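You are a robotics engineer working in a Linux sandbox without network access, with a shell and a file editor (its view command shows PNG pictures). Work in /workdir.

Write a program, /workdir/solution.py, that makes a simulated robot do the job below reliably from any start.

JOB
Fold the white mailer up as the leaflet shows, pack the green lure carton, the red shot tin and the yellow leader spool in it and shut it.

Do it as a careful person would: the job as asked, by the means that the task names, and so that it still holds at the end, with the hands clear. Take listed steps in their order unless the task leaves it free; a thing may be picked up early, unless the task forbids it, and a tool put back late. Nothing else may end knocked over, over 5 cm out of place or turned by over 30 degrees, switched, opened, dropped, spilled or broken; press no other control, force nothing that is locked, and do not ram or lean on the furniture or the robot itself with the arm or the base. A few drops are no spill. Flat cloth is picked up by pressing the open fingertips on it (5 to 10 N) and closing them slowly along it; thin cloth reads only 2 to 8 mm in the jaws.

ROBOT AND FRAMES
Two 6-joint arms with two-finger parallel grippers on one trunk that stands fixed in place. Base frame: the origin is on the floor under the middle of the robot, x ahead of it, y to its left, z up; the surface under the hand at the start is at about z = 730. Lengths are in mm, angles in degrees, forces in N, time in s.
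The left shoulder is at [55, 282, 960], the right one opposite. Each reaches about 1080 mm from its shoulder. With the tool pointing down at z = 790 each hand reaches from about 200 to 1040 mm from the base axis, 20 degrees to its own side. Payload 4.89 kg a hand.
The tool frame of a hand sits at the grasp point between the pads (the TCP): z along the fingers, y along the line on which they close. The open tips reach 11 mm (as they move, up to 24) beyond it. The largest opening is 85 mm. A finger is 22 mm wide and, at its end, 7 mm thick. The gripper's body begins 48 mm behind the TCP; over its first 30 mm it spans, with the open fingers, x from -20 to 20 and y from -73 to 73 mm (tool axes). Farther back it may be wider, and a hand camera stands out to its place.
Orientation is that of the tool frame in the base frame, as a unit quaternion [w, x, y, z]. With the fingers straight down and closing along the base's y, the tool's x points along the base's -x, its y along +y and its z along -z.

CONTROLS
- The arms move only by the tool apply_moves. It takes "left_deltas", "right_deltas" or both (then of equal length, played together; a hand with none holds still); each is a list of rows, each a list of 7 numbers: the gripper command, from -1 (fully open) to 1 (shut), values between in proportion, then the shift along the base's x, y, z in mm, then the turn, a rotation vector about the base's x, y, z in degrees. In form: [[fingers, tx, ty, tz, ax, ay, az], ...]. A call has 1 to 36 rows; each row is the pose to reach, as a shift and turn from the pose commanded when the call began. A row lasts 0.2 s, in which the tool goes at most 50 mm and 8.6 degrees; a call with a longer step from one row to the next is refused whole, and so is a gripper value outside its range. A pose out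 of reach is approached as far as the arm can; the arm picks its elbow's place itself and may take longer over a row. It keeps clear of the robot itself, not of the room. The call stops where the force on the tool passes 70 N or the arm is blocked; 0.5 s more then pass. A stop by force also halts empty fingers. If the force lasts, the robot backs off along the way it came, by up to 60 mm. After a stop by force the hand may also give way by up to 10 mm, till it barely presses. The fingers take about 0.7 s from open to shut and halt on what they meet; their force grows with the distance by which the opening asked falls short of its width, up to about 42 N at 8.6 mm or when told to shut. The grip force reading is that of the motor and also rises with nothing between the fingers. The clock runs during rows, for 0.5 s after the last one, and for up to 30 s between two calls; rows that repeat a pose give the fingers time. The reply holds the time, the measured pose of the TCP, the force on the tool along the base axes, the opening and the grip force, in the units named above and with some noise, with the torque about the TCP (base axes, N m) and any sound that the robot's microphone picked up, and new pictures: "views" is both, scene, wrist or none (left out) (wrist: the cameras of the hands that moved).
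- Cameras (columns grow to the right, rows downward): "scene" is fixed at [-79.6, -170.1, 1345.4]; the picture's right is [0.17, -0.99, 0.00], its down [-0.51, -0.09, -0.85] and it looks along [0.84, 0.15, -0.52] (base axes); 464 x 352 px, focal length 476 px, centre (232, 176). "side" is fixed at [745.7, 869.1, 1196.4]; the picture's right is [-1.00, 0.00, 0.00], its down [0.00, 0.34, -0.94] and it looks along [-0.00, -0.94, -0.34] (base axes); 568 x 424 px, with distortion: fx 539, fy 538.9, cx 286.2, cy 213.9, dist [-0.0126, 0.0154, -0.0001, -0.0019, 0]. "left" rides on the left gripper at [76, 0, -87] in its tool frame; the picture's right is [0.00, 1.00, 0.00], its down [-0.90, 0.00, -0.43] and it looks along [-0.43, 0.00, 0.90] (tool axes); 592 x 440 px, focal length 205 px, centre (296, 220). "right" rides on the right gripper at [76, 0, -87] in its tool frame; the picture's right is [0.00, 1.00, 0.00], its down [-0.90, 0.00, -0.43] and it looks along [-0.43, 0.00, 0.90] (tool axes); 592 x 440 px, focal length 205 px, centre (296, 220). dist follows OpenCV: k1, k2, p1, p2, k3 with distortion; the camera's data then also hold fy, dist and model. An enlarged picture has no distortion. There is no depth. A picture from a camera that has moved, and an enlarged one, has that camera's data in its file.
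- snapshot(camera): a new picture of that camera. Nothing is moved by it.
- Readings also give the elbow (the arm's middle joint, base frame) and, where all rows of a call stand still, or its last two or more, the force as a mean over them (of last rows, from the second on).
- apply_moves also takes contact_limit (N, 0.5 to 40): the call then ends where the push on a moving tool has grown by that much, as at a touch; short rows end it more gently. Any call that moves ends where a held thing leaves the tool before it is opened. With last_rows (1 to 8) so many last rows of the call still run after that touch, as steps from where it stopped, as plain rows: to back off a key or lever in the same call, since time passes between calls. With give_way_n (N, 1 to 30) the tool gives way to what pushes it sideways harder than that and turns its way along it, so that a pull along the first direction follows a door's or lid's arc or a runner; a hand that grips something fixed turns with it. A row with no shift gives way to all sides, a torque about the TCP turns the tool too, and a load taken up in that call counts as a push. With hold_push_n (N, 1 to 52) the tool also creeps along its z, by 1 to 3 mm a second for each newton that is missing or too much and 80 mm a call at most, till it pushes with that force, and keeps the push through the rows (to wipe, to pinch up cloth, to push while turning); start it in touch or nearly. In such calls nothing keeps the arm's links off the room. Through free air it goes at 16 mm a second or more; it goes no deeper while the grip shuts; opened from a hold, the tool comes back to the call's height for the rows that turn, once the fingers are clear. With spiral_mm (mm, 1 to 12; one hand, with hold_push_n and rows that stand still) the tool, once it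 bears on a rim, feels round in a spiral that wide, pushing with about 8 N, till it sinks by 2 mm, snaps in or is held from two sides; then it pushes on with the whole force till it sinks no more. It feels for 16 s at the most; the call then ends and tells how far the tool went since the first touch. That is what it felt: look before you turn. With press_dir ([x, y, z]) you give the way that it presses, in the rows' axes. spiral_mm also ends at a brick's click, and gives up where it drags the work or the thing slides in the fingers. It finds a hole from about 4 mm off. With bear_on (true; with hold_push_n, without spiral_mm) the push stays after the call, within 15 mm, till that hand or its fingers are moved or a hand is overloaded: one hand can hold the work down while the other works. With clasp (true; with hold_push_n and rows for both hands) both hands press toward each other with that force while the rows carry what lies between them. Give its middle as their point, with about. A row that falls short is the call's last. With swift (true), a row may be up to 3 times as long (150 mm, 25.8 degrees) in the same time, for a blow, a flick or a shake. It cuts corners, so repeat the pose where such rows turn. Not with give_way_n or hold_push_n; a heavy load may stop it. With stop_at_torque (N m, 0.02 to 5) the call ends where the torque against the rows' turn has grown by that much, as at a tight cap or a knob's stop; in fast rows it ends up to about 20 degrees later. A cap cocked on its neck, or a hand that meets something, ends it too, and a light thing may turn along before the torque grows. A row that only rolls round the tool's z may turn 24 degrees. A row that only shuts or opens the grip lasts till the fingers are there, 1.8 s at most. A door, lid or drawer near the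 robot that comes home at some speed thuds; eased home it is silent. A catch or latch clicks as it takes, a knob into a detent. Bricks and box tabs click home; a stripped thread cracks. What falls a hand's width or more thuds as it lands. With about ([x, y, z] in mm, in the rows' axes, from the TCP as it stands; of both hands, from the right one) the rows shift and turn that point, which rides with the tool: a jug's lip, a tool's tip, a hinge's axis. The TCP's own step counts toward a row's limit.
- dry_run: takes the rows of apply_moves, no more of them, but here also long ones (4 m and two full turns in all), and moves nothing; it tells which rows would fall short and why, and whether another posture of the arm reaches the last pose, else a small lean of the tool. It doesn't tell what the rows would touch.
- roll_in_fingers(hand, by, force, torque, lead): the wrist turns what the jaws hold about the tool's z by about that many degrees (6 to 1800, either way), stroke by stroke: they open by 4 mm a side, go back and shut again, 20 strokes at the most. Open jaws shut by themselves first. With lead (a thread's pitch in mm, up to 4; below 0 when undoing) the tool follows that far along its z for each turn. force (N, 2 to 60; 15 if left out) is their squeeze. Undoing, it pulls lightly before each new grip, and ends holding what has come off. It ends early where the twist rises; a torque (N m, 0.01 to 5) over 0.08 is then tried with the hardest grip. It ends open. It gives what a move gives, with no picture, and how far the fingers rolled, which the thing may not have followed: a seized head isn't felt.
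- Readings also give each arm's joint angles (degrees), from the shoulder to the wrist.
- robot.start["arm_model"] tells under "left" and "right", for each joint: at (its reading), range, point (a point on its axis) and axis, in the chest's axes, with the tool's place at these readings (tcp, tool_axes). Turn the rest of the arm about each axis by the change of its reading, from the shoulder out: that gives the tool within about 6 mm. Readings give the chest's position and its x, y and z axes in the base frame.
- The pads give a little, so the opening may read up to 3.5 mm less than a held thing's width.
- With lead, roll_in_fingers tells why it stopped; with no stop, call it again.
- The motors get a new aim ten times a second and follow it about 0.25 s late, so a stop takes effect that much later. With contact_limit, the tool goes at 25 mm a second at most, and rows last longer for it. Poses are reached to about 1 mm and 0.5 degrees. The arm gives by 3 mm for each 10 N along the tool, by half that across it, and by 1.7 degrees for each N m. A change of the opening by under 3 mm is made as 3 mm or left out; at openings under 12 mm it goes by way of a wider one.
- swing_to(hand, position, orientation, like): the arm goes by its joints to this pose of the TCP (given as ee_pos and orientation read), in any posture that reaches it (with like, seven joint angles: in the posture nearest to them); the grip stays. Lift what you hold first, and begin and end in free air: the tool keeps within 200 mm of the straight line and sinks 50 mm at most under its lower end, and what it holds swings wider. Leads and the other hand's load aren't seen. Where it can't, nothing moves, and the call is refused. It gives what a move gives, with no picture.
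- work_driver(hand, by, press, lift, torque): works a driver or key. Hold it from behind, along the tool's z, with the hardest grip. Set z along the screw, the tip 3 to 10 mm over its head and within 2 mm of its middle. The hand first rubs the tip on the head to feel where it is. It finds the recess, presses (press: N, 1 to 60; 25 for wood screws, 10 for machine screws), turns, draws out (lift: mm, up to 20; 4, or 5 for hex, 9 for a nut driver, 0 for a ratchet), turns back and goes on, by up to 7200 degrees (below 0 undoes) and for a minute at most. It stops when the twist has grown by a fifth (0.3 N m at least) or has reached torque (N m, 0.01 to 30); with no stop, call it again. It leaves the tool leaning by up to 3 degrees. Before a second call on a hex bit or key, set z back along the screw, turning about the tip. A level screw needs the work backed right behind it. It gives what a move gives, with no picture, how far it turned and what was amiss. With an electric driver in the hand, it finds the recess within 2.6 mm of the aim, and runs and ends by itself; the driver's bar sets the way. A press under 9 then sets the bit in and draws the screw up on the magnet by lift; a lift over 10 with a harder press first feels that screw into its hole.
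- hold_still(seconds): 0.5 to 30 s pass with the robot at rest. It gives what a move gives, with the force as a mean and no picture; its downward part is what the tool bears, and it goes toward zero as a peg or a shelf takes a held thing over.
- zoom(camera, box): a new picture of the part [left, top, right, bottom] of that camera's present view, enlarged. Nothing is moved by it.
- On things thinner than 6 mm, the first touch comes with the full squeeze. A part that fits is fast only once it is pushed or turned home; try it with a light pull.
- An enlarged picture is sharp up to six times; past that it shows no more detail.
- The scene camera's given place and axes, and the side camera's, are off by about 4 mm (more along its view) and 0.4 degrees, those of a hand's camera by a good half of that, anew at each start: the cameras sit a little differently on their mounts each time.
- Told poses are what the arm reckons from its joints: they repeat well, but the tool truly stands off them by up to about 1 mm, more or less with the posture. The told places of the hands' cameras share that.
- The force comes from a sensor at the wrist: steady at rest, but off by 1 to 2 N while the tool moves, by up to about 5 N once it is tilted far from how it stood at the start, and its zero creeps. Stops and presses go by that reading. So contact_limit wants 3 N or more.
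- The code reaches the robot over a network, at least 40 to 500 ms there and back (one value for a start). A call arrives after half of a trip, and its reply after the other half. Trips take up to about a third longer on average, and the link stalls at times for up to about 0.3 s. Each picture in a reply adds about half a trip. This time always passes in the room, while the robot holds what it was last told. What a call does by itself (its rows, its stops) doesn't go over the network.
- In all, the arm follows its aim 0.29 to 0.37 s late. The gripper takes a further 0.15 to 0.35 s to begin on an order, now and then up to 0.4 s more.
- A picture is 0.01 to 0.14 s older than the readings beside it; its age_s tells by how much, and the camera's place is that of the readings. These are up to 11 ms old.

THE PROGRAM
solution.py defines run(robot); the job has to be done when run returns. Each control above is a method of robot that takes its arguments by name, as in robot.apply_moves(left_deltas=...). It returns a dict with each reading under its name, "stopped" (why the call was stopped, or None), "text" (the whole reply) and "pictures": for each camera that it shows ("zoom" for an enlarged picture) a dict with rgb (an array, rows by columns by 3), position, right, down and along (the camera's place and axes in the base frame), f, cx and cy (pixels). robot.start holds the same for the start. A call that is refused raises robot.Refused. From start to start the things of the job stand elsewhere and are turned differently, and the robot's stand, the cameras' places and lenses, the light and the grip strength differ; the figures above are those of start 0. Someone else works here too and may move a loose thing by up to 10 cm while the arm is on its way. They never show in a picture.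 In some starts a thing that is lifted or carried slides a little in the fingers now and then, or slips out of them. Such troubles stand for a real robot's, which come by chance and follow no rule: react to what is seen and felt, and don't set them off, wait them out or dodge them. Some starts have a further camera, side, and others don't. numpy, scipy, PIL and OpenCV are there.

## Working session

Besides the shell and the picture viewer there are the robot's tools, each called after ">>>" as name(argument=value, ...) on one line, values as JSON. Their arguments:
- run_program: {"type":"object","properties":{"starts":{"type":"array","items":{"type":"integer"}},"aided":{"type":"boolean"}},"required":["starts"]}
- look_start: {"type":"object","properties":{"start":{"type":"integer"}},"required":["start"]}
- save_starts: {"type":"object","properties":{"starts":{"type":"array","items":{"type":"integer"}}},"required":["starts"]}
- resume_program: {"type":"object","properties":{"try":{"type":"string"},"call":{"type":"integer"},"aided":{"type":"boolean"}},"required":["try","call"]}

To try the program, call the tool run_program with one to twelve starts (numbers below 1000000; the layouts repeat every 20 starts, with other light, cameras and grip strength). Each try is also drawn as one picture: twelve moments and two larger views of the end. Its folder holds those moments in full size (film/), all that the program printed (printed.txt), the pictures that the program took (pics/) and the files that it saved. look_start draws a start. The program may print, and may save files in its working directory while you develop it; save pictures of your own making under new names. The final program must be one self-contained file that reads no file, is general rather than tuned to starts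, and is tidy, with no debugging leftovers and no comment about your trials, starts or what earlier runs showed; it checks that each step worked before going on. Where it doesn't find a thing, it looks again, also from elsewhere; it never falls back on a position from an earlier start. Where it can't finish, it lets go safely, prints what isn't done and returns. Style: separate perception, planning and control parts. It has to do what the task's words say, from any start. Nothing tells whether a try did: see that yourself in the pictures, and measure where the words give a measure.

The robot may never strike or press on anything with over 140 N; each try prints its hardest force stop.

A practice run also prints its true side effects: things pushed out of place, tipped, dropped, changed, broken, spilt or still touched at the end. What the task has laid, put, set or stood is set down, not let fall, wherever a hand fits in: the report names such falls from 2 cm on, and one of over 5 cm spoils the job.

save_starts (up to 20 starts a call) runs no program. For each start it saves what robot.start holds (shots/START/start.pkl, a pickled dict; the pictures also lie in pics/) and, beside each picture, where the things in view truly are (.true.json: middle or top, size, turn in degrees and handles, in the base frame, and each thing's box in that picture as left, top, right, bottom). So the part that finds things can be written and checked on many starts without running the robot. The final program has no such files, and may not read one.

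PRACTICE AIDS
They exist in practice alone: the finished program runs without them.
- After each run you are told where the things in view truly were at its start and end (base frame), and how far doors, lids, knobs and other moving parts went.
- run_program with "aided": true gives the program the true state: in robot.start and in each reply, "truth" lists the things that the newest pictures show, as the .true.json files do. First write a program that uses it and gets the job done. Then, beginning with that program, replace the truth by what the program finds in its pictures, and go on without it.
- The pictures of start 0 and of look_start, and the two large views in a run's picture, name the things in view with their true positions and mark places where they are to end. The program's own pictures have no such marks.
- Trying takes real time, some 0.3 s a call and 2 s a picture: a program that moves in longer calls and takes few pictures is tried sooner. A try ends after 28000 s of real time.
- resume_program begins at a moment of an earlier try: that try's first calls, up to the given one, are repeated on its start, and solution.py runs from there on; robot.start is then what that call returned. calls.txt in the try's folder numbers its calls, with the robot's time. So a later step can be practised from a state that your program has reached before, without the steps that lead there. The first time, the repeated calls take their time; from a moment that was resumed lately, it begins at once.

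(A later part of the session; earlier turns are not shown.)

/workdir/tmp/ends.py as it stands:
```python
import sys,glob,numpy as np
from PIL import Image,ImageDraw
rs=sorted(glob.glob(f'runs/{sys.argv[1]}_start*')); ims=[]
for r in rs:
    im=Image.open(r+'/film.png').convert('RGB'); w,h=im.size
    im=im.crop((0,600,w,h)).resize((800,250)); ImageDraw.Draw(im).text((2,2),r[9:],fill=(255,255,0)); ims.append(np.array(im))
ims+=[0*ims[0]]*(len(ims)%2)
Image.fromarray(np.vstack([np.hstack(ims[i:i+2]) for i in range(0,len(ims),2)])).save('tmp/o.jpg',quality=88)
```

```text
truly, at the end (base frame, mm): white mailer middle [605.0, -35.0, 731.0], turned -145.0 degrees; green lure carton middle [604.0, -35.0, 741.0], turned -145.0 degrees; white mailer inside top [607.0, -39.0, 733.0], turned -145.0 degrees; red shot tin middle [607.0, -35.0, 758.0], turned 35.0 degrees; yellow leader spool middle [606.0, -36.0, 774.0], turned -59.0 degrees; white mailer left wall top middle [678.0, 17.0, 794.0], turned to 93.2 degrees (shut 90.0, open 0.0); white mailer right wall top middle [531.0, -87.0, 794.0], turned to 91.0 degrees (shut 90.0, open 0.0); white mailer left front ear middle [660.0, 43.0, 762.0], turned to 89.5 degrees (shut 90.0, open 0.0); white mailer left lid wing middle [671.0, 10.0, 770.0], turned to 94.3 degrees (shut 90.0, open 0.0); white mailer left outer wall middle [681.0, 19.0, 763.0], turned to 89.6 degrees (shut 90.0, open 0.0); white mailer left inner wall middle [675.0, 15.0, 763.0], turned to 86.2 degrees (shut 90.0, open 0.0); white mailer right back ear middle [549.0, -112.0, 761.0], turned to 89.5 degrees (shut 90.0, open 0.0); white mailer right outer wall middle [528.0, -89.0, 763.0], turned to 89.6 degrees (shut 90.0, open 0.0); white mailer right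 lid wing middle [539.0, -82.0, 770.0], turned to 94.1 degrees (shut 90.0, open 0.0); white mailer left back ear middle [696.0, -8.0, 761.0], turned to 89.5 degrees (shut 90.0, open 0.0); white mailer right inner wall middle [534.0, -85.0, 763.0], turned to 88.4 degrees (shut 90.0, open 0.0)
truly, parts that move: white mailer right outer wall turns from 90 (shut) to 0 (open) degrees: -0 at the start, -0 to 90.4 on the way, 89.6 at the end; white mailer right back ear turns from 90 (shut) to 0 (open) degrees: 0 at the start, -60.8 to 91.5 on the way, 89.5 at the end; white mailer right wall top turns from 90 (shut) to 0 (open) degrees: 0 at the start, 0 to 93.4 on the way, 91 at the end; white mailer right inner wall turns from 90 (shut) to 0 (open) degrees: 0 at the start, 0 to 105.9 on the way, 88.4 at the end; white mailer back wall turns from 90 (shut) to 0 (open) degrees: -0 at the start, -0.1 to 158.5 on the way, 91.2 at the end; white mailer right front ear turns from 90 (shut) to 0 (open) degrees: -0 at the start, -0 to 90.1 on the way, 89.5 at the end; white mailer right lid wing turns from 90 (shut) to 0 (open) degrees: 0 at the start, 0 to 94.4 on the way, 94.1 at the end; white mailer front wall turns from 90 (shut) to 0 (open) degrees: 0 at the start, 0 to 91.1 on the way, 89.2 at the end
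The mailer is folded, packed and shut.

start 2058: the program ran to its end; ended at 434 s after 226 calls; force stops 0; side effects: none; picture: runs/066_start2058/film.png
truly, at the start (base frame, mm): white mailer middle [362.0, 234.0, 731.0], turned -104.0 degrees; green lure carton middle [320.0, 570.0, 738.0], turned 169.0 degrees; white mailer inside top [366.0, 233.0, 733.0], turned -104.0 degrees; red shot tin middle [433.0, 619.0, 738.0], turned -45.0 degrees; yellow leader spool middle [316.0, 650.0, 738.0], turned 95.0 degrees; white mailer right lid wing middle [507.0, 90.0, 731.0], turned to 0.0 degrees (shut 90.0, open 0.0); white mailer tuck flap middle [612.0, 173.0, 731.0], turned to -0.0 degrees (shut 90.0, open 0.0); white mailer lid middle [532.0, 193.0, 731.0], turned to -0.0 degrees (shut 90.0, open 0.0); white mailer right back ear middle [419.0, 102.0, 731.0], turned to 0.0 degrees (shut 90.0, open 0.0); white mailer back wall middle [448.0, 213.0, 731.0], turned to -0.0 degrees (shut 90.0, open 0.0); white mailer left lid wing middle [557.0, 295.0, 731.0], turned to 0.0 degrees (shut 90.0, open 0.0); white mailer right outer wall middle [332.0, 113.0, 731.0], turned to -0.0 degrees (shut 90.0, open 0.0); white mailer right wall top middle [324.0, 79.0, 731.0], turned to 0.0 degrees (shut 90.0, open 0.0); white mailer right inner wall middle [316.0, 46.0, 731.0], turned to 0.0 degrees (shut 90.0, open 0.0); white mailer left back ear middle [474.0, 325.0, 731.0], turned to 0.0 degrees (shut 90.0, open 0.0); white mailer right front ear middle [251.0, 143.0, 731.0], turned to -0.0 degrees (shut 90.0, open 0.0)
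truly, at the end (base frame, mm): white mailer middle [465.0, 103.0, 731.0], turned -135.0 degrees; green lure carton middle [463.0, 102.0, 741.0], turned 45.0 degrees; white mailer inside top [468.0, 101.0, 733.0], turned -135.0 degrees; red shot tin middle [465.0, 105.0, 758.0], turned -135.0 degrees; yellow leader spool middle [465.0, 104.0, 774.0], turned -40.0 degrees; white mailer left wall top middle [529.0, 167.0, 794.0], turned to 93.5 degrees (shut 90.0, open 0.0); white mailer right wall top middle [401.0, 40.0, 794.0], turned to 91.5 degrees (shut 90.0, open 0.0); white mailer left front ear middle [507.0, 189.0, 762.0], turned to 89.5 degrees (shut 90.0, open 0.0); white mailer left lid wing middle [522.0, 159.0, 770.0], turned to 94.2 degrees (shut 90.0, open 0.0); white mailer left outer wall middle [531.0, 169.0, 763.0], turned to 89.6 degrees (shut 90.0, open 0.0); white mailer left inner wall middle [526.0, 164.0, 763.0], turned to 85.8 degrees (shut 90.0, open 0.0); white mailer right back ear middle [422.0, 18.0, 761.0], turned to 89.5 degrees (shut 90.0, open 0.0); white mailer right outer wall middle [398.0, 38.0, 763.0], turned to 89.6 degrees (shut 90.0, open 0.0); white mailer right lid wing middle [408.0, 47.0, 770.0], turned to 94.1 degrees (shut 90.0, open 0.0); white mailer left back ear middle [551.0, 145.0, 761.0], turned to 89.5 degrees (shut 90.0, open 0.0); white mailer right inner wall middle [403.0, 43.0, 763.0], turned to 87.8 degrees (shut 90.0, open 0.0)
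truly, parts that move: white mailer right lid wing turns from 90 (shut) to 0 (open) degrees: 0 at the start, 0 to 94.3 on the way, 94.1 at the end; white mailer tuck flap turns from 90 (shut) to 0 (open) degrees: -0 at the start, -0 to 114.1 on the way, 89.4 at the end; white mailer lid turns from 90 (shut) to 0 (open) degrees: -0 at the start, -78.1 to 90.3 on the way, 90.3 at the end; white mailer right back ear turns from 90 (shut) to 0 (open) degrees: 0 at the start, -76.8 to 91.8 on the way, 89.5 at the end; white mailer back wall turns from 90 (shut) to 0 (open) degrees: -0 at the start, -0.1 to 162.7 on the way, 91.2 at the end; white mailer left lid wing turns from 90 (shut) to 0 (open) degrees: 0 at the start, 0 to 94.7 on the way, 94.2 at the end; white mailer right outer wall turns from 90 (shut) to 0 (open) degrees: -0 at the start, -0 to 90.4 on the way, 89.6 at the end; white mailer right wall top turns from 90 (shut) to 0 (open) degrees: 0 at the start, 0 to 98 on the way, 91.5 at the end
The mailer is folded, packed and shut.

start 2024: the program ran to its end; ended at 495 s after 201 calls; force stops 0; side effects: none; picture: runs/066_start2024/film.png
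truly, at the start (base frame, mm): white mailer middle [490.0, -194.0, 731.0], turned -138.0 degrees; green lure carton middle [621.0, 53.0, 738.0], turned -7.0 degrees; white mailer inside top [493.0, -197.0, 733.0], turned -138.0 degrees; red shot tin middle [790.0, 111.0, 738.0], turned -151.0 degrees; yellow leader spool middle [735.0, 223.0, 738.0], turned 47.0 degrees; white mailer back wall middle [549.0, -259.0, 731.0], turned to -0.0 degrees (shut 90.0, open 0.0); white mailer lid middle [606.0, -324.0, 731.0], turned to -0.0 degrees (shut 90.0, open 0.0); white mailer right back ear middle [462.0, -335.0, 731.0], turned to 0.0 degrees (shut 90.0, open 0.0); white mailer right lid wing middle [528.0, -394.0, 731.0], turned to 0.0 degrees (shut 90.0, open 0.0); white mailer left back ear middle [633.0, -182.0, 731.0], turned to 0.0 degrees (shut 90.0, open 0.0); white mailer left lid wing middle [685.0, -254.0, 731.0], turned to 0.0 degrees (shut 90.0, open 0.0); white mailer tuck flap middle [661.0, -386.0, 731.0], turned to 0.0 degrees (shut 90.0, open 0.0); white mailer right outer wall middle [397.0, -277.0, 731.0], turned to -0.0 degrees (shut 90.0, open 0.0); white mailer right wall top middle [371.0, -300.0, 731.0], turned to 0.0 degrees (shut 90.0, open 0.0); white mailer left outer wall middle [583.0, -111.0, 731.0], turned to -0.0 degrees (shut 90.0, open 0.0); white mailer front wall middle [432.0, -128.0, 731.0], turned to 0.0 degrees (shut 90.0, open 0.0)
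truly, at the end (base frame, mm): white mailer middle [489.0, -97.0, 731.0], turned -156.0 degrees; green lure carton middle [489.0, -97.0, 741.0], turned 24.0 degrees; white mailer inside top [490.0, -101.0, 733.0], turned -156.0 degrees; red shot tin middle [490.0, -96.0, 758.0], turned -157.0 degrees; yellow leader spool middle [489.0, -96.0, 774.0], turned 70.0 degrees; white mailer left wall top middle [571.0, -60.0, 794.0], turned to 93.3 degrees (shut 90.0, open 0.0); white mailer right wall top middle [407.0, -134.0, 794.0], turned to 91.2 degrees (shut 90.0, open 0.0); white mailer left front ear middle [558.0, -31.0, 762.0], turned to 89.5 degrees (shut 90.0, open 0.0); white mailer left lid wing middle [562.0, -65.0, 769.0], turned to 94.2 degrees (shut 90.0, open 0.0); white mailer left outer wall middle [574.0, -59.0, 763.0], turned to 89.6 degrees (shut 90.0, open 0.0); white mailer left inner wall middle [567.0, -62.0, 763.0], turned to 86.0 degrees (shut 90.0, open 0.0); white mailer right back ear middle [419.0, -163.0, 761.0], turned to 89.5 degrees (shut 90.0, open 0.0); white mailer right outer wall middle [404.0, -136.0, 763.0], turned to 89.6 degrees (shut 90.0, open 0.0); white mailer left back ear middle [584.0, -88.0, 761.0], turned to 89.5 degrees (shut 90.0, open 0.0); white mailer right lid wing middle [416.0, -131.0, 769.0], turned to 94.0 degrees (shut 90.0, open 0.0); white mailer right inner wall middle [410.0, -133.0, 763.0], turned to 88.2 degrees (shut 90.0, open 0.0)
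truly, parts that move: white mailer back wall turns from 90 (shut) to 0 (open) degrees: -0 at the start, -0.1 to 161.7 on the way, 91.2 at the end; white mailer lid turns from 90 (shut) to 0 (open) degrees: -0 at the start, -76.9 to 91.1 on the way, 91.1 at the end; white mailer right back ear turns from 90 (shut) to 0 (open) degrees: 0 at the start, -73.9 to 92.4 on the way, 89.5 at the end; white mailer right lid wing turns from 90 (shut) to 0 (open) degrees: 0 at the start, 0 to 94.2 on the way, 94 at the end; white mailer left back ear turns from 90 (shut) to 0 (open) degrees: 0 at the start, -73.9 to 93.2 on the way, 89.5 at the end; white mailer left lid wing turns from 90 (shut) to 0 (open) degrees: 0 at the start, 0 to 94.6 on the way, 94.2 at the end; white mailer tuck flap turns from 90 (shut) to 0 (open) degrees: 0 at the start, 0 to 112.5 on the way, 88.5 at the end; white mailer right outer wall turns from 90 (shut) to 0 (open) degrees: -0 at the start, -0 to 90.4 on the way, 89.6 at the end
The mailer is folded, packed and shut.

start 2010: the program ran to its end; ended at 428 s after 210 calls; force stops 0; side effects: none; picture: runs/066_start2010/film.png
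truly, at the start (base frame, mm): white mailer middle [560.0, -176.0, 731.0], turned -148.0 degrees; green lure carton middle [661.0, 51.0, 738.0], turned 156.0 degrees; white mailer inside top [562.0, -179.0, 733.0], turned -148.0 degrees; red shot tin middle [877.0, 109.0, 738.0], turned 12.0 degrees; yellow leader spool middle [805.0, 176.0, 738.0], turned 34.0 degrees; white mailer back wall middle [607.0, -250.0, 731.0], turned to -0.0 degrees (shut 90.0, open 0.0); white mailer lid middle [653.0, -323.0, 731.0], turned to -0.0 degrees (shut 90.0, open 0.0); white mailer left back ear middle [703.0, -187.0, 731.0], turned to 0.0 degrees (shut 90.0, open 0.0); white mailer right back ear middle [509.0, -310.0, 731.0], turned to 0.0 degrees (shut 90.0, open 0.0); white mailer left outer wall middle [665.0, -109.0, 731.0], turned to -0.0 degrees (shut 90.0, open 0.0); white mailer left lid wing middle [742.0, -267.0, 731.0], turned to 0.0 degrees (shut 90.0, open 0.0); white mailer right outer wall middle [454.0, -242.0, 731.0], turned to -0.0 degrees (shut 90.0, open 0.0); white mailer right lid wing middle [565.0, -380.0, 731.0], turned to 0.0 degrees (shut 90.0, open 0.0); white mailer front wall middle [513.0, -101.0, 731.0], turned to 0.0 degrees (shut 90.0, open 0.0); white mailer left wall top middle [695.0, -90.0, 731.0], turned to 0.0 degrees (shut 90.0, open 0.0); white mailer right wall top middle [425.0, -261.0, 731.0], turned to 0.0 degrees (shut 90.0, open 0.0)
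truly, at the end (base frame, mm): white mailer middle [495.0, -107.0, 731.0], turned -136.0 degrees; green lure carton middle [495.0, -106.0, 741.0], turned -137.0 degrees; white mailer inside top [498.0, -110.0, 733.0], turned -136.0 degrees; red shot tin middle [495.0, -107.0, 758.0], turned 44.0 degrees; yellow leader spool middle [497.0, -107.0, 774.0], turned 78.0 degrees; white mailer left wall top middle [560.0, -44.0, 794.0], turned to 91.0 degrees (shut 90.0, open 0.0); white mailer right wall top middle [430.0, -170.0, 794.0], turned to 92.4 degrees (shut 90.0, open 0.0); white mailer left front ear middle [538.0, -21.0, 762.0], turned to 89.5 degrees (shut 90.0, open 0.0); white mailer left lid wing middle [553.0, -51.0, 770.0], turned to 94.1 degrees (shut 90.0, open 0.0); white mailer left outer wall middle [562.0, -42.0, 763.0], turned to 89.6 degrees (shut 90.0, open 0.0); white mailer left inner wall middle [557.0, -47.0, 763.0], turned to 88.3 degrees (shut 90.0, open 0.0); white mailer right back ear middle [452.0, -192.0, 761.0], turned to 89.5 degrees (shut 90.0, open 0.0); white mailer right outer wall middle [428.0, -172.0, 763.0], turned to 89.6 degrees (shut 90.0, open 0.0); white mailer right lid wing middle [438.0, -163.0, 770.0], turned to 94.1 degrees (shut 90.0, open 0.0); white mailer left back ear middle [581.0, -66.0, 761.0], turned to 89.5 degrees (shut 90.0, open 0.0); white mailer right inner wall middle [433.0, -167.0, 763.0], turned to 86.9 degrees (shut 90.0, open 0.0)
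truly, parts that move: white mailer back wall turns from 90 (shut) to 0 (open) degrees: -0 at the start, -0.1 to 161.9 on the way, 91.2 at the end; white mailer lid turns from 90 (shut) to 0 (open) degrees: -0 at the start, -77 to 90.6 on the way, 90.6 at the end; white mailer left back ear turns from 90 (shut) to 0 (open) degrees: 0 at the start, -74.5 to 92.2 on the way, 89.5 at the end; white mailer right back ear turns from 90 (shut) to 0 (open) degrees: 0 at the start, -74.5 to 92.5 on the way, 89.5 at the end; white mailer left outer wall turns from 90 (shut) to 0 (open) degrees: -0 at the start, -0 to 90.4 on the way, 89.6 at the end; white mailer left lid wing turns from 90 (shut) to 0 (open) degrees: 0 at the start, 0 to 94.3 on the way, 94.1 at the end; white mailer right outer wall turns from 90 (shut) to 0 (open) degrees: -0 at the start, -0 to 90.4 on the way, 89.6 at the end; white mailer right lid wing turns from 90 (shut) to 0 (open) degrees: 0 at the start, 0 to 94.4 on the way, 94.1 at the end
The mailer is folded, packed and shut.

start 2016: the program ran to its end; ended at 405 s after 203 calls; force stops 0; side effects: none; picture: runs/066_start2016/film.png
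truly, at the start (base frame, mm): white mailer middle [498.0, -184.0, 731.0], turned -158.0 degrees; green lure carton middle [610.0, 15.0, 738.0], turned -131.0 degrees; white mailer inside top [499.0, -188.0, 733.0], turned -158.0 degrees; red shot tin middle [722.0, 102.0, 738.0], turned 96.0 degrees; yellow leader spool middle [762.0, -38.0, 738.0], turned 145.0 degrees; white mailer tuck flap middle [595.0, -423.0, 731.0], turned to -0.0 degrees (shut 90.0, open 0.0); white mailer left lid wing middle [661.0, -306.0, 731.0], turned to 0.0 degrees (shut 90.0, open 0.0); white mailer lid middle [564.0, -346.0, 731.0], turned to -0.0 degrees (shut 90.0, open 0.0); white mailer left back ear middle [637.0, -221.0, 731.0], turned to 0.0 degrees (shut 90.0, open 0.0); white mailer back wall middle [531.0, -266.0, 731.0], turned to -0.0 degrees (shut 90.0, open 0.0); white mailer right lid wing middle [467.0, -386.0, 731.0], turned to 0.0 degrees (shut 90.0, open 0.0); white mailer left front ear middle [572.0, -61.0, 731.0], turned to -0.0 degrees (shut 90.0, open 0.0); leaflet middle [970.0, -341.0, 863.0], turned 45.0 degrees; white mailer left inner wall middle [678.0, -111.0, 731.0], turned to 0.0 degrees (shut 90.0, open 0.0); white mailer right back ear middle [424.0, -308.0, 731.0], turned to 0.0 degrees (shut 90.0, open 0.0); white mailer left wall top middle [646.0, -124.0, 731.0], turned to 0.0 degrees (shut 90.0, open 0.0)
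truly, at the end (base frame, mm): white mailer middle [519.0, -138.0, 731.0], turned -149.0 degrees; green lure carton middle [519.0, -138.0, 741.0], turned -149.0 degrees; white mailer inside top [521.0, -141.0, 733.0], turned -149.0 degrees; red shot tin middle [520.0, -137.0, 758.0], turned 30.0 degrees; yellow leader spool middle [520.0, -139.0, 774.0], turned 175.0 degrees; white mailer left wall top middle [597.0, -91.0, 794.0], turned to 93.2 degrees (shut 90.0, open 0.0); white mailer right wall top middle [442.0, -184.0, 794.0], turned to 91.2 degrees (shut 90.0, open 0.0); white mailer left front ear middle [580.0, -64.0, 762.0], turned to 89.5 degrees (shut 90.0, open 0.0); white mailer left lid wing middle [588.0, -97.0, 770.0], turned to 94.3 degrees (shut 90.0, open 0.0); white mailer left outer wall middle [599.0, -90.0, 763.0], turned to 89.6 degrees (shut 90.0, open 0.0); white mailer left inner wall middle [593.0, -93.0, 763.0], turned to 86.2 degrees (shut 90.0, open 0.0); white mailer right back ear middle [458.0, -211.0, 761.0], turned to 89.5 degrees (shut 90.0, open 0.0); white mailer right outer wall middle [439.0, -186.0, 763.0], turned to 89.6 degrees (shut 90.0, open 0.0); white mailer right lid wing middle [451.0, -180.0, 770.0], turned to 94.1 degrees (shut 90.0, open 0.0); white mailer left back ear middle [612.0, -118.0, 761.0], turned to 89.5 degrees (shut 90.0, open 0.0); white mailer right inner wall middle [445.0, -183.0, 763.0], turned to 88.2 degrees (shut 90.0, open 0.0)
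truly, parts that move: white mailer tuck flap turns from 90 (shut) to 0 (open) degrees: -0 at the start, -0.2 to 112.6 on the way, 88.9 at the end; white mailer left lid wing turns from 90 (shut) to 0 (open) degrees: 0 at the start, 0 to 94.8 on the way, 94.3 at the end; white mailer lid turns from 90 (shut) to 0 (open) degrees: -0 at the start, -77 to 90.7 on the way, 90.7 at the end; white mailer left back ear turns from 90 (shut) to 0 (open) degrees: 0 at the start, -74.7 to 92.2 on the way, 89.5 at the end; white mailer back wall turns from 90 (shut) to 0 (open) degrees: -0 at the start, -0.1 to 162.1 on the way, 91.2 at the end; white mailer right lid wing turns from 90 (shut) to 0 (open) degrees: 0 at the start, 0 to 94.4 on the way, 94.1 at the end; white mailer left front ear turns from 90 (shut) to 0 (open) degrees: -0 at the start, -0 to 90.4 on the way, 89.5 at the end; white mailer left inner wall turns from 90 (shut) to 0 (open) degrees: 0 at the start, -1.6 to 106.2 on the way, 86.2 at the end
The mailer is folded, packed and shut.

start 2001: the program ran to its end; ended at 402 s after 199 calls; force stops 0; side effects: none; picture: runs/066_start2001/film.png
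truly, at the start (base frame, mm): white mailer middle [587.0, -100.0, 731.0], turned -142.0 degrees; green lure carton middle [795.0, 124.0, 738.0], turned -48.0 degrees; white mailer inside top [590.0, -103.0, 733.0], turned -142.0 degrees; red shot tin middle [840.0, 220.0, 738.0], turned -64.0 degrees; yellow leader spool middle [948.0, 307.0, 738.0], turned 15.0 degrees; white mailer right outer wall middle [489.0, -177.0, 731.0], turned to -0.0 degrees (shut 90.0, open 0.0); white mailer right back ear middle [550.0, -239.0, 731.0], turned to 0.0 degrees (shut 90.0, open 0.0); white mailer right wall top middle [461.0, -198.0, 731.0], turned to 0.0 degrees (shut 90.0, open 0.0); white mailer right inner wall middle [434.0, -219.0, 731.0], turned to 0.0 degrees (shut 90.0, open 0.0); white mailer back wall middle [642.0, -169.0, 731.0], turned to -0.0 degrees (shut 90.0, open 0.0); white mailer right front ear middle [444.0, -102.0, 731.0], turned to -0.0 degrees (shut 90.0, open 0.0); white mailer right lid wing middle [612.0, -303.0, 731.0], turned to 0.0 degrees (shut 90.0, open 0.0); white mailer front wall middle [534.0, -31.0, 731.0], turned to 0.0 degrees (shut 90.0, open 0.0); white mailer lid middle [695.0, -237.0, 731.0], turned to -0.0 degrees (shut 90.0, open 0.0); white mailer left back ear middle [731.0, -97.0, 731.0], turned to 0.0 degrees (shut 90.0, open 0.0); white mailer left outer wall middle [686.0, -23.0, 731.0], turned to -0.0 degrees (shut 90.0, open 0.0)
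truly, at the end (base frame, mm): white mailer middle [554.0, -74.0, 731.0], turned -143.0 degrees; green lure carton middle [555.0, -72.0, 741.0], turned -143.0 degrees; white mailer inside top [556.0, -77.0, 733.0], turned -143.0 degrees; red shot tin middle [553.0, -74.0, 758.0], turned -143.0 degrees; yellow leader spool middle [553.0, -75.0, 774.0], turned -128.0 degrees; white mailer left wall top middle [625.0, -19.0, 794.0], turned to 93.4 degrees (shut 90.0, open 0.0); white mailer right wall top middle [482.0, -129.0, 794.0], turned to 92.3 degrees (shut 90.0, open 0.0); white mailer left front ear middle [606.0, 6.0, 762.0], turned to 89.5 degrees (shut 90.0, open 0.0); white mailer left lid wing middle [618.0, -25.0, 770.0], turned to 94.1 degrees (shut 90.0, open 0.0); white mailer left outer wall middle [628.0, -17.0, 763.0], turned to 89.6 degrees (shut 90.0, open 0.0); white mailer left inner wall middle [622.0, -21.0, 763.0], turned to 86.0 degrees (shut 90.0, open 0.0); white mailer right back ear middle [501.0, -153.0, 761.0], turned to 89.5 degrees (shut 90.0, open 0.0); white mailer right outer wall middle [479.0, -131.0, 763.0], turned to 89.6 degrees (shut 90.0, open 0.0); white mailer right lid wing middle [490.0, -123.0, 770.0], turned to 94.1 degrees (shut 90.0, open 0.0); white mailer left back ear middle [644.0, -43.0, 761.0], turned to 89.5 degrees (shut 90.0, open 0.0); white mailer right inner wall middle [485.0, -126.0, 763.0], turned to 87.1 degrees (shut 90.0, open 0.0)
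truly, parts that move: white mailer right outer wall turns from 90 (shut) to 0 (open) degrees: -0 at the start, -0 to 90.4 on the way, 89.6 at the end; white mailer right back ear turns from 90 (shut) to 0 (open) degrees: 0 at the start, -76.7 to 91.2 on the way, 89.5 at the end; white mailer right wall top turns from 90 (shut) to 0 (open) degrees: 0 at the start, 0 to 98.8 on the way, 92.3 at the end; white mailer right inner wall turns from 90 (shut) to 0 (open) degrees: 0 at the start, 0 to 107.6 on the way, 87.1 at the end; white mailer back wall turns from 90 (shut) to 0 (open) degrees: -0 at the start, -0.1 to 162.6 on the way, 91.2 at the end; white mailer right front ear turns from 90 (shut) to 0 (open) degrees: -0 at the start, -0 to 91.6 on the way, 89.5 at the end; white mailer right lid wing turns from 90 (shut) to 0 (open) degrees: 0 at the start, 0 to 94.3 on the way, 94.1 at the end; white mailer front wall turns from 90 (shut) to 0 (open) degrees: 0 at the start, 0 to 91 on the way, 89.2 at the end
The mailer is folded, packed and shut.

start 2011: the program ran to its end; ended at 378 s after 199 calls; force stops 0; side effects: none; picture: runs/066_start2011/film.png
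truly, at the start (base frame, mm): white mailer middle [607.0, -209.0, 731.0], turned -155.0 degrees; green lure carton middle [774.0, 14.0, 738.0], turned -100.0 degrees; white mailer inside top [609.0, -212.0, 733.0], turned -155.0 degrees; red shot tin middle [856.0, 138.0, 738.0], turned 104.0 degrees; yellow leader spool middle [942.0, 86.0, 738.0], turned 101.0 degrees; white mailer lid middle [682.0, -367.0, 731.0], turned to -0.0 degrees (shut 90.0, open 0.0); white mailer back wall middle [645.0, -289.0, 731.0], turned to -0.0 degrees (shut 90.0, open 0.0); white mailer right lid wing middle [586.0, -412.0, 731.0], turned to 0.0 degrees (shut 90.0, open 0.0); white mailer right back ear middle [540.0, -336.0, 731.0], turned to 0.0 degrees (shut 90.0, open 0.0); white mailer tuck flap middle [717.0, -442.0, 731.0], turned to -0.0 degrees (shut 90.0, open 0.0); white mailer left lid wing middle [777.0, -322.0, 731.0], turned to 0.0 degrees (shut 90.0, open 0.0); white mailer left back ear middle [748.0, -238.0, 731.0], turned to 0.0 degrees (shut 90.0, open 0.0); white mailer right outer wall middle [494.0, -262.0, 731.0], turned to -0.0 degrees (shut 90.0, open 0.0); white mailer right wall top middle [463.0, -277.0, 731.0], turned to 0.0 degrees (shut 90.0, open 0.0); white mailer right inner wall middle [432.0, -291.0, 731.0], turned to 0.0 degrees (shut 90.0, open 0.0); white mailer left outer wall middle [721.0, -156.0, 731.0], turned to -0.0 degrees (shut 90.0, open 0.0)
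truly, at the end (base frame, mm): white mailer middle [562.0, -173.0, 731.0], turned -136.0 degrees; green lure carton middle [561.0, -175.0, 741.0], turned -135.0 degrees; white mailer inside top [565.0, -176.0, 733.0], turned -136.0 degrees; red shot tin middle [563.0, -172.0, 758.0], turned 44.0 degrees; yellow leader spool middle [562.0, -173.0, 774.0], turned -35.0 degrees; white mailer left wall top middle [627.0, -110.0, 794.0], turned to 92.9 degrees (shut 90.0, open 0.0); white mailer right wall top middle [498.0, -236.0, 794.0], turned to 91.1 degrees (shut 90.0, open 0.0); white mailer left front ear middle [604.0, -87.0, 762.0], turned to 89.5 degrees (shut 90.0, open 0.0); white mailer left lid wing middle [620.0, -117.0, 770.0], turned to 94.1 degrees (shut 90.0, open 0.0); white mailer left outer wall middle [629.0, -108.0, 763.0], turned to 89.6 degrees (shut 90.0, open 0.0); white mailer left inner wall middle [624.0, -113.0, 763.0], turned to 86.4 degrees (shut 90.0, open 0.0); white mailer right back ear middle [519.0, -258.0, 761.0], turned to 89.5 degrees (shut 90.0, open 0.0); white mailer right outer wall middle [495.0, -238.0, 763.0], turned to 89.6 degrees (shut 90.0, open 0.0); white mailer right lid wing middle [505.0, -230.0, 770.0], turned to 94.0 degrees (shut 90.0, open 0.0); white mailer left back ear middle [648.0, -132.0, 761.0], turned to 89.5 degrees (shut 90.0, open 0.0); white mailer right inner wall middle [500.0, -233.0, 763.0], turned to 88.2 degrees (shut 90.0, open 0.0)
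truly, parts that move: white mailer lid turns from 90 (shut) to 0 (open) degrees: -0 at the start, -77.9 to 90.6 on the way, 90.6 at the end; white mailer back wall turns from 90 (shut) to 0 (open) degrees: -0 at the start, -0.1 to 162.7 on the way, 91.2 at the end; white mailer right lid wing turns from 90 (shut) to 0 (open) degrees: 0 at the start, 0 to 94.2 on the way, 94 at the end; white mailer right back ear turns from 90 (shut) to 0 (open) degrees: 0 at the start, -77 to 92 on the way, 89.5 at the end; white mailer tuck flap turns from 90 (shut) to 0 (open) degrees: -0 at the start, -0 to 114.7 on the way, 89 at the end; white mailer left lid wing turns from 90 (shut) to 0 (open) degrees: 0 at the start, 0 to 94.5 on the way, 94.1 at the end; white mailer left back ear turns from 90 (shut) to 0 (open) degrees: 0 at the start, -77 to 92.6 on the way, 89.5 at the end; white mailer right outer wall turns from 90 (shut) to 0 (open) degrees: -0 at the start, -0 to 90.5 on the way, 89.6 at the end
The mailer is folded, packed and shut.
```

```bash
cd /workdir && cmp solution.py tmp/solution_066.py && echo same && wc -l solution.py && python3 -m py_compile solution.py && echo compiles && python3 tmp/ends.py 066 && ls -la tmp/o.jpg && grep -n -i -E "open\(|truth|pickle|imwrite|\.save\(|start [0-9]|trial" solution.py | head -20
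```

```text
same
1774 solution.py
compiles
-rw-r--r-- 1 agent agent 637819 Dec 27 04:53 tmp/o.jpg
```

View /workdir/tmp/o.jpg

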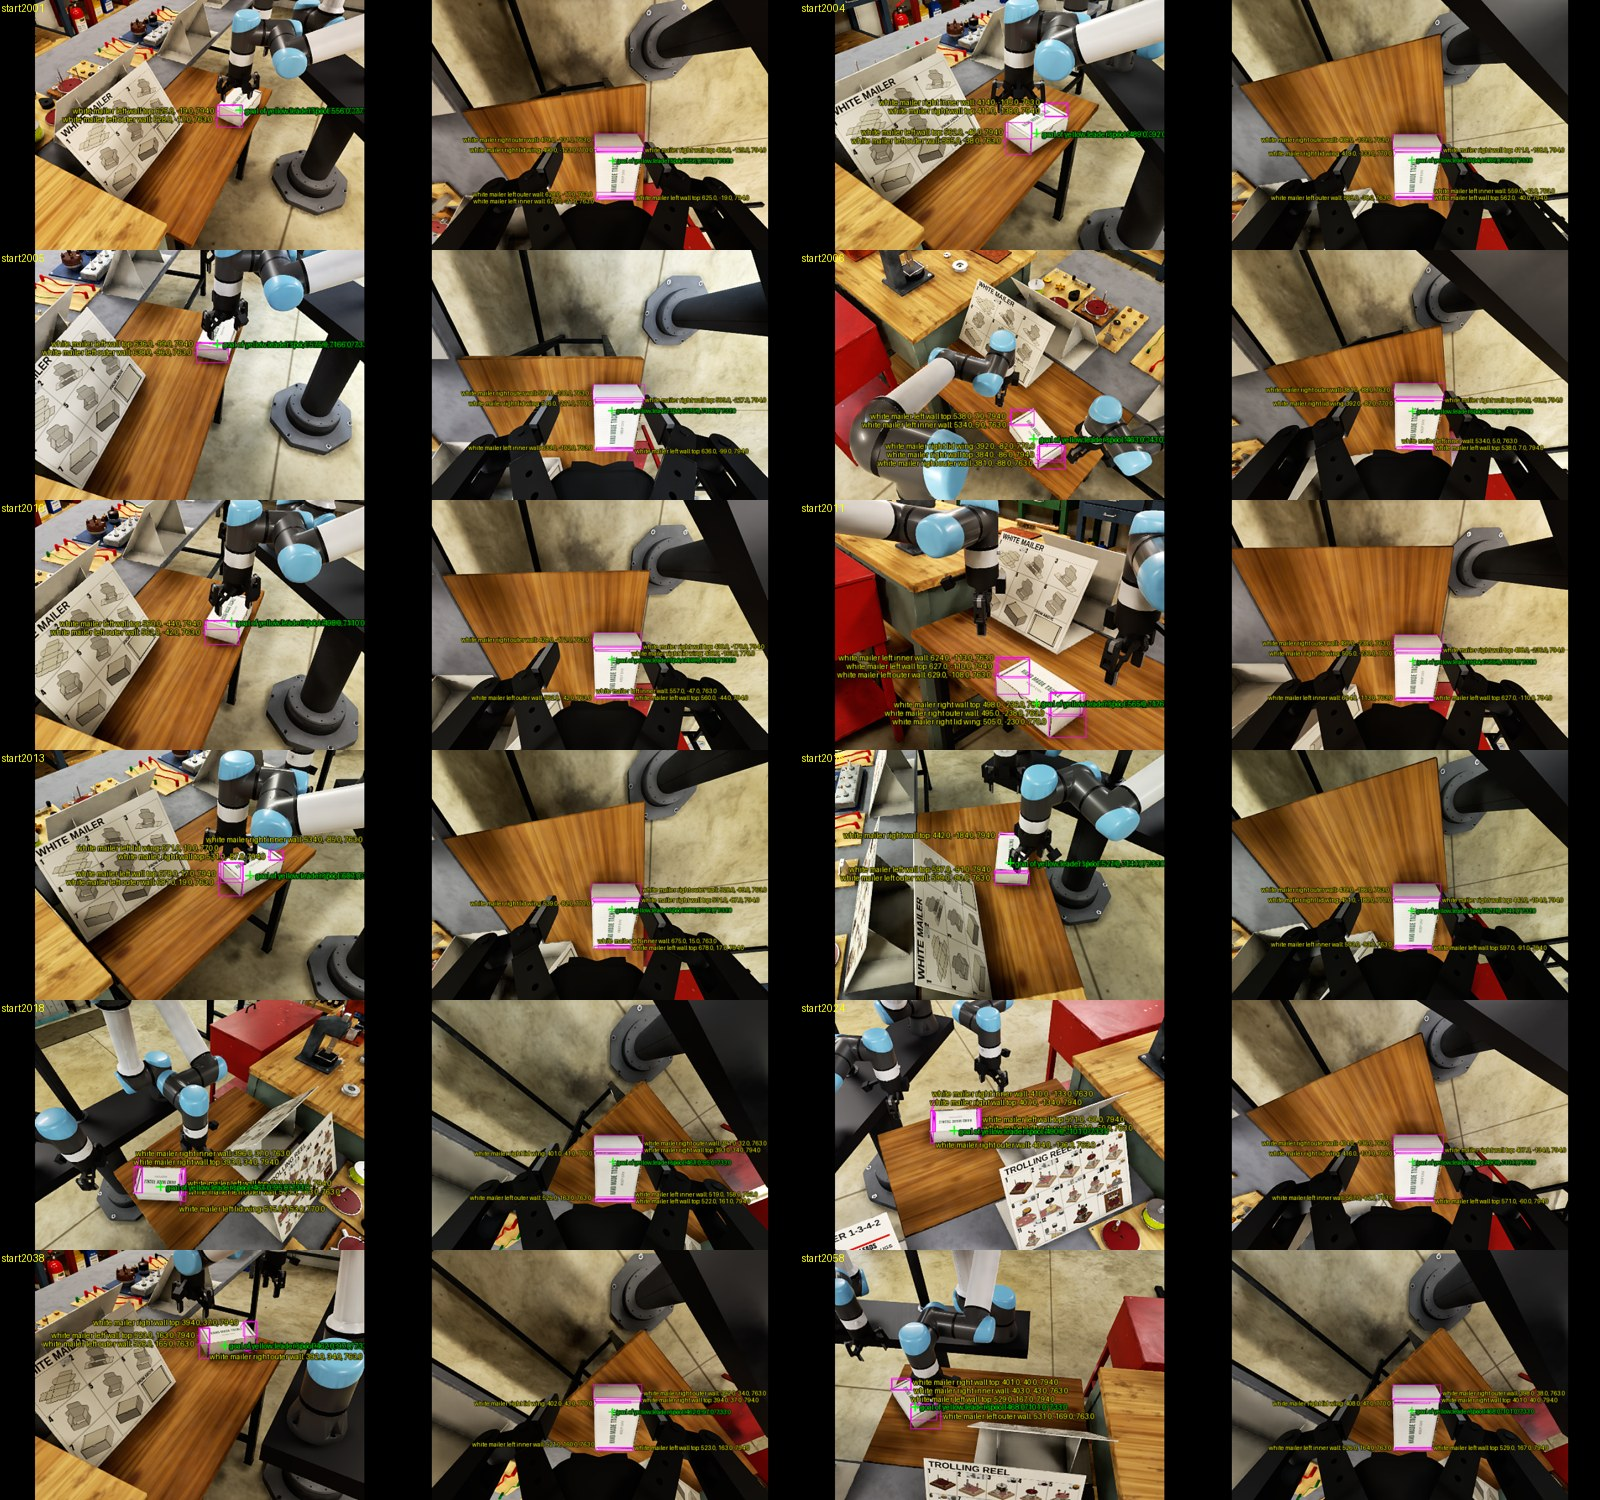

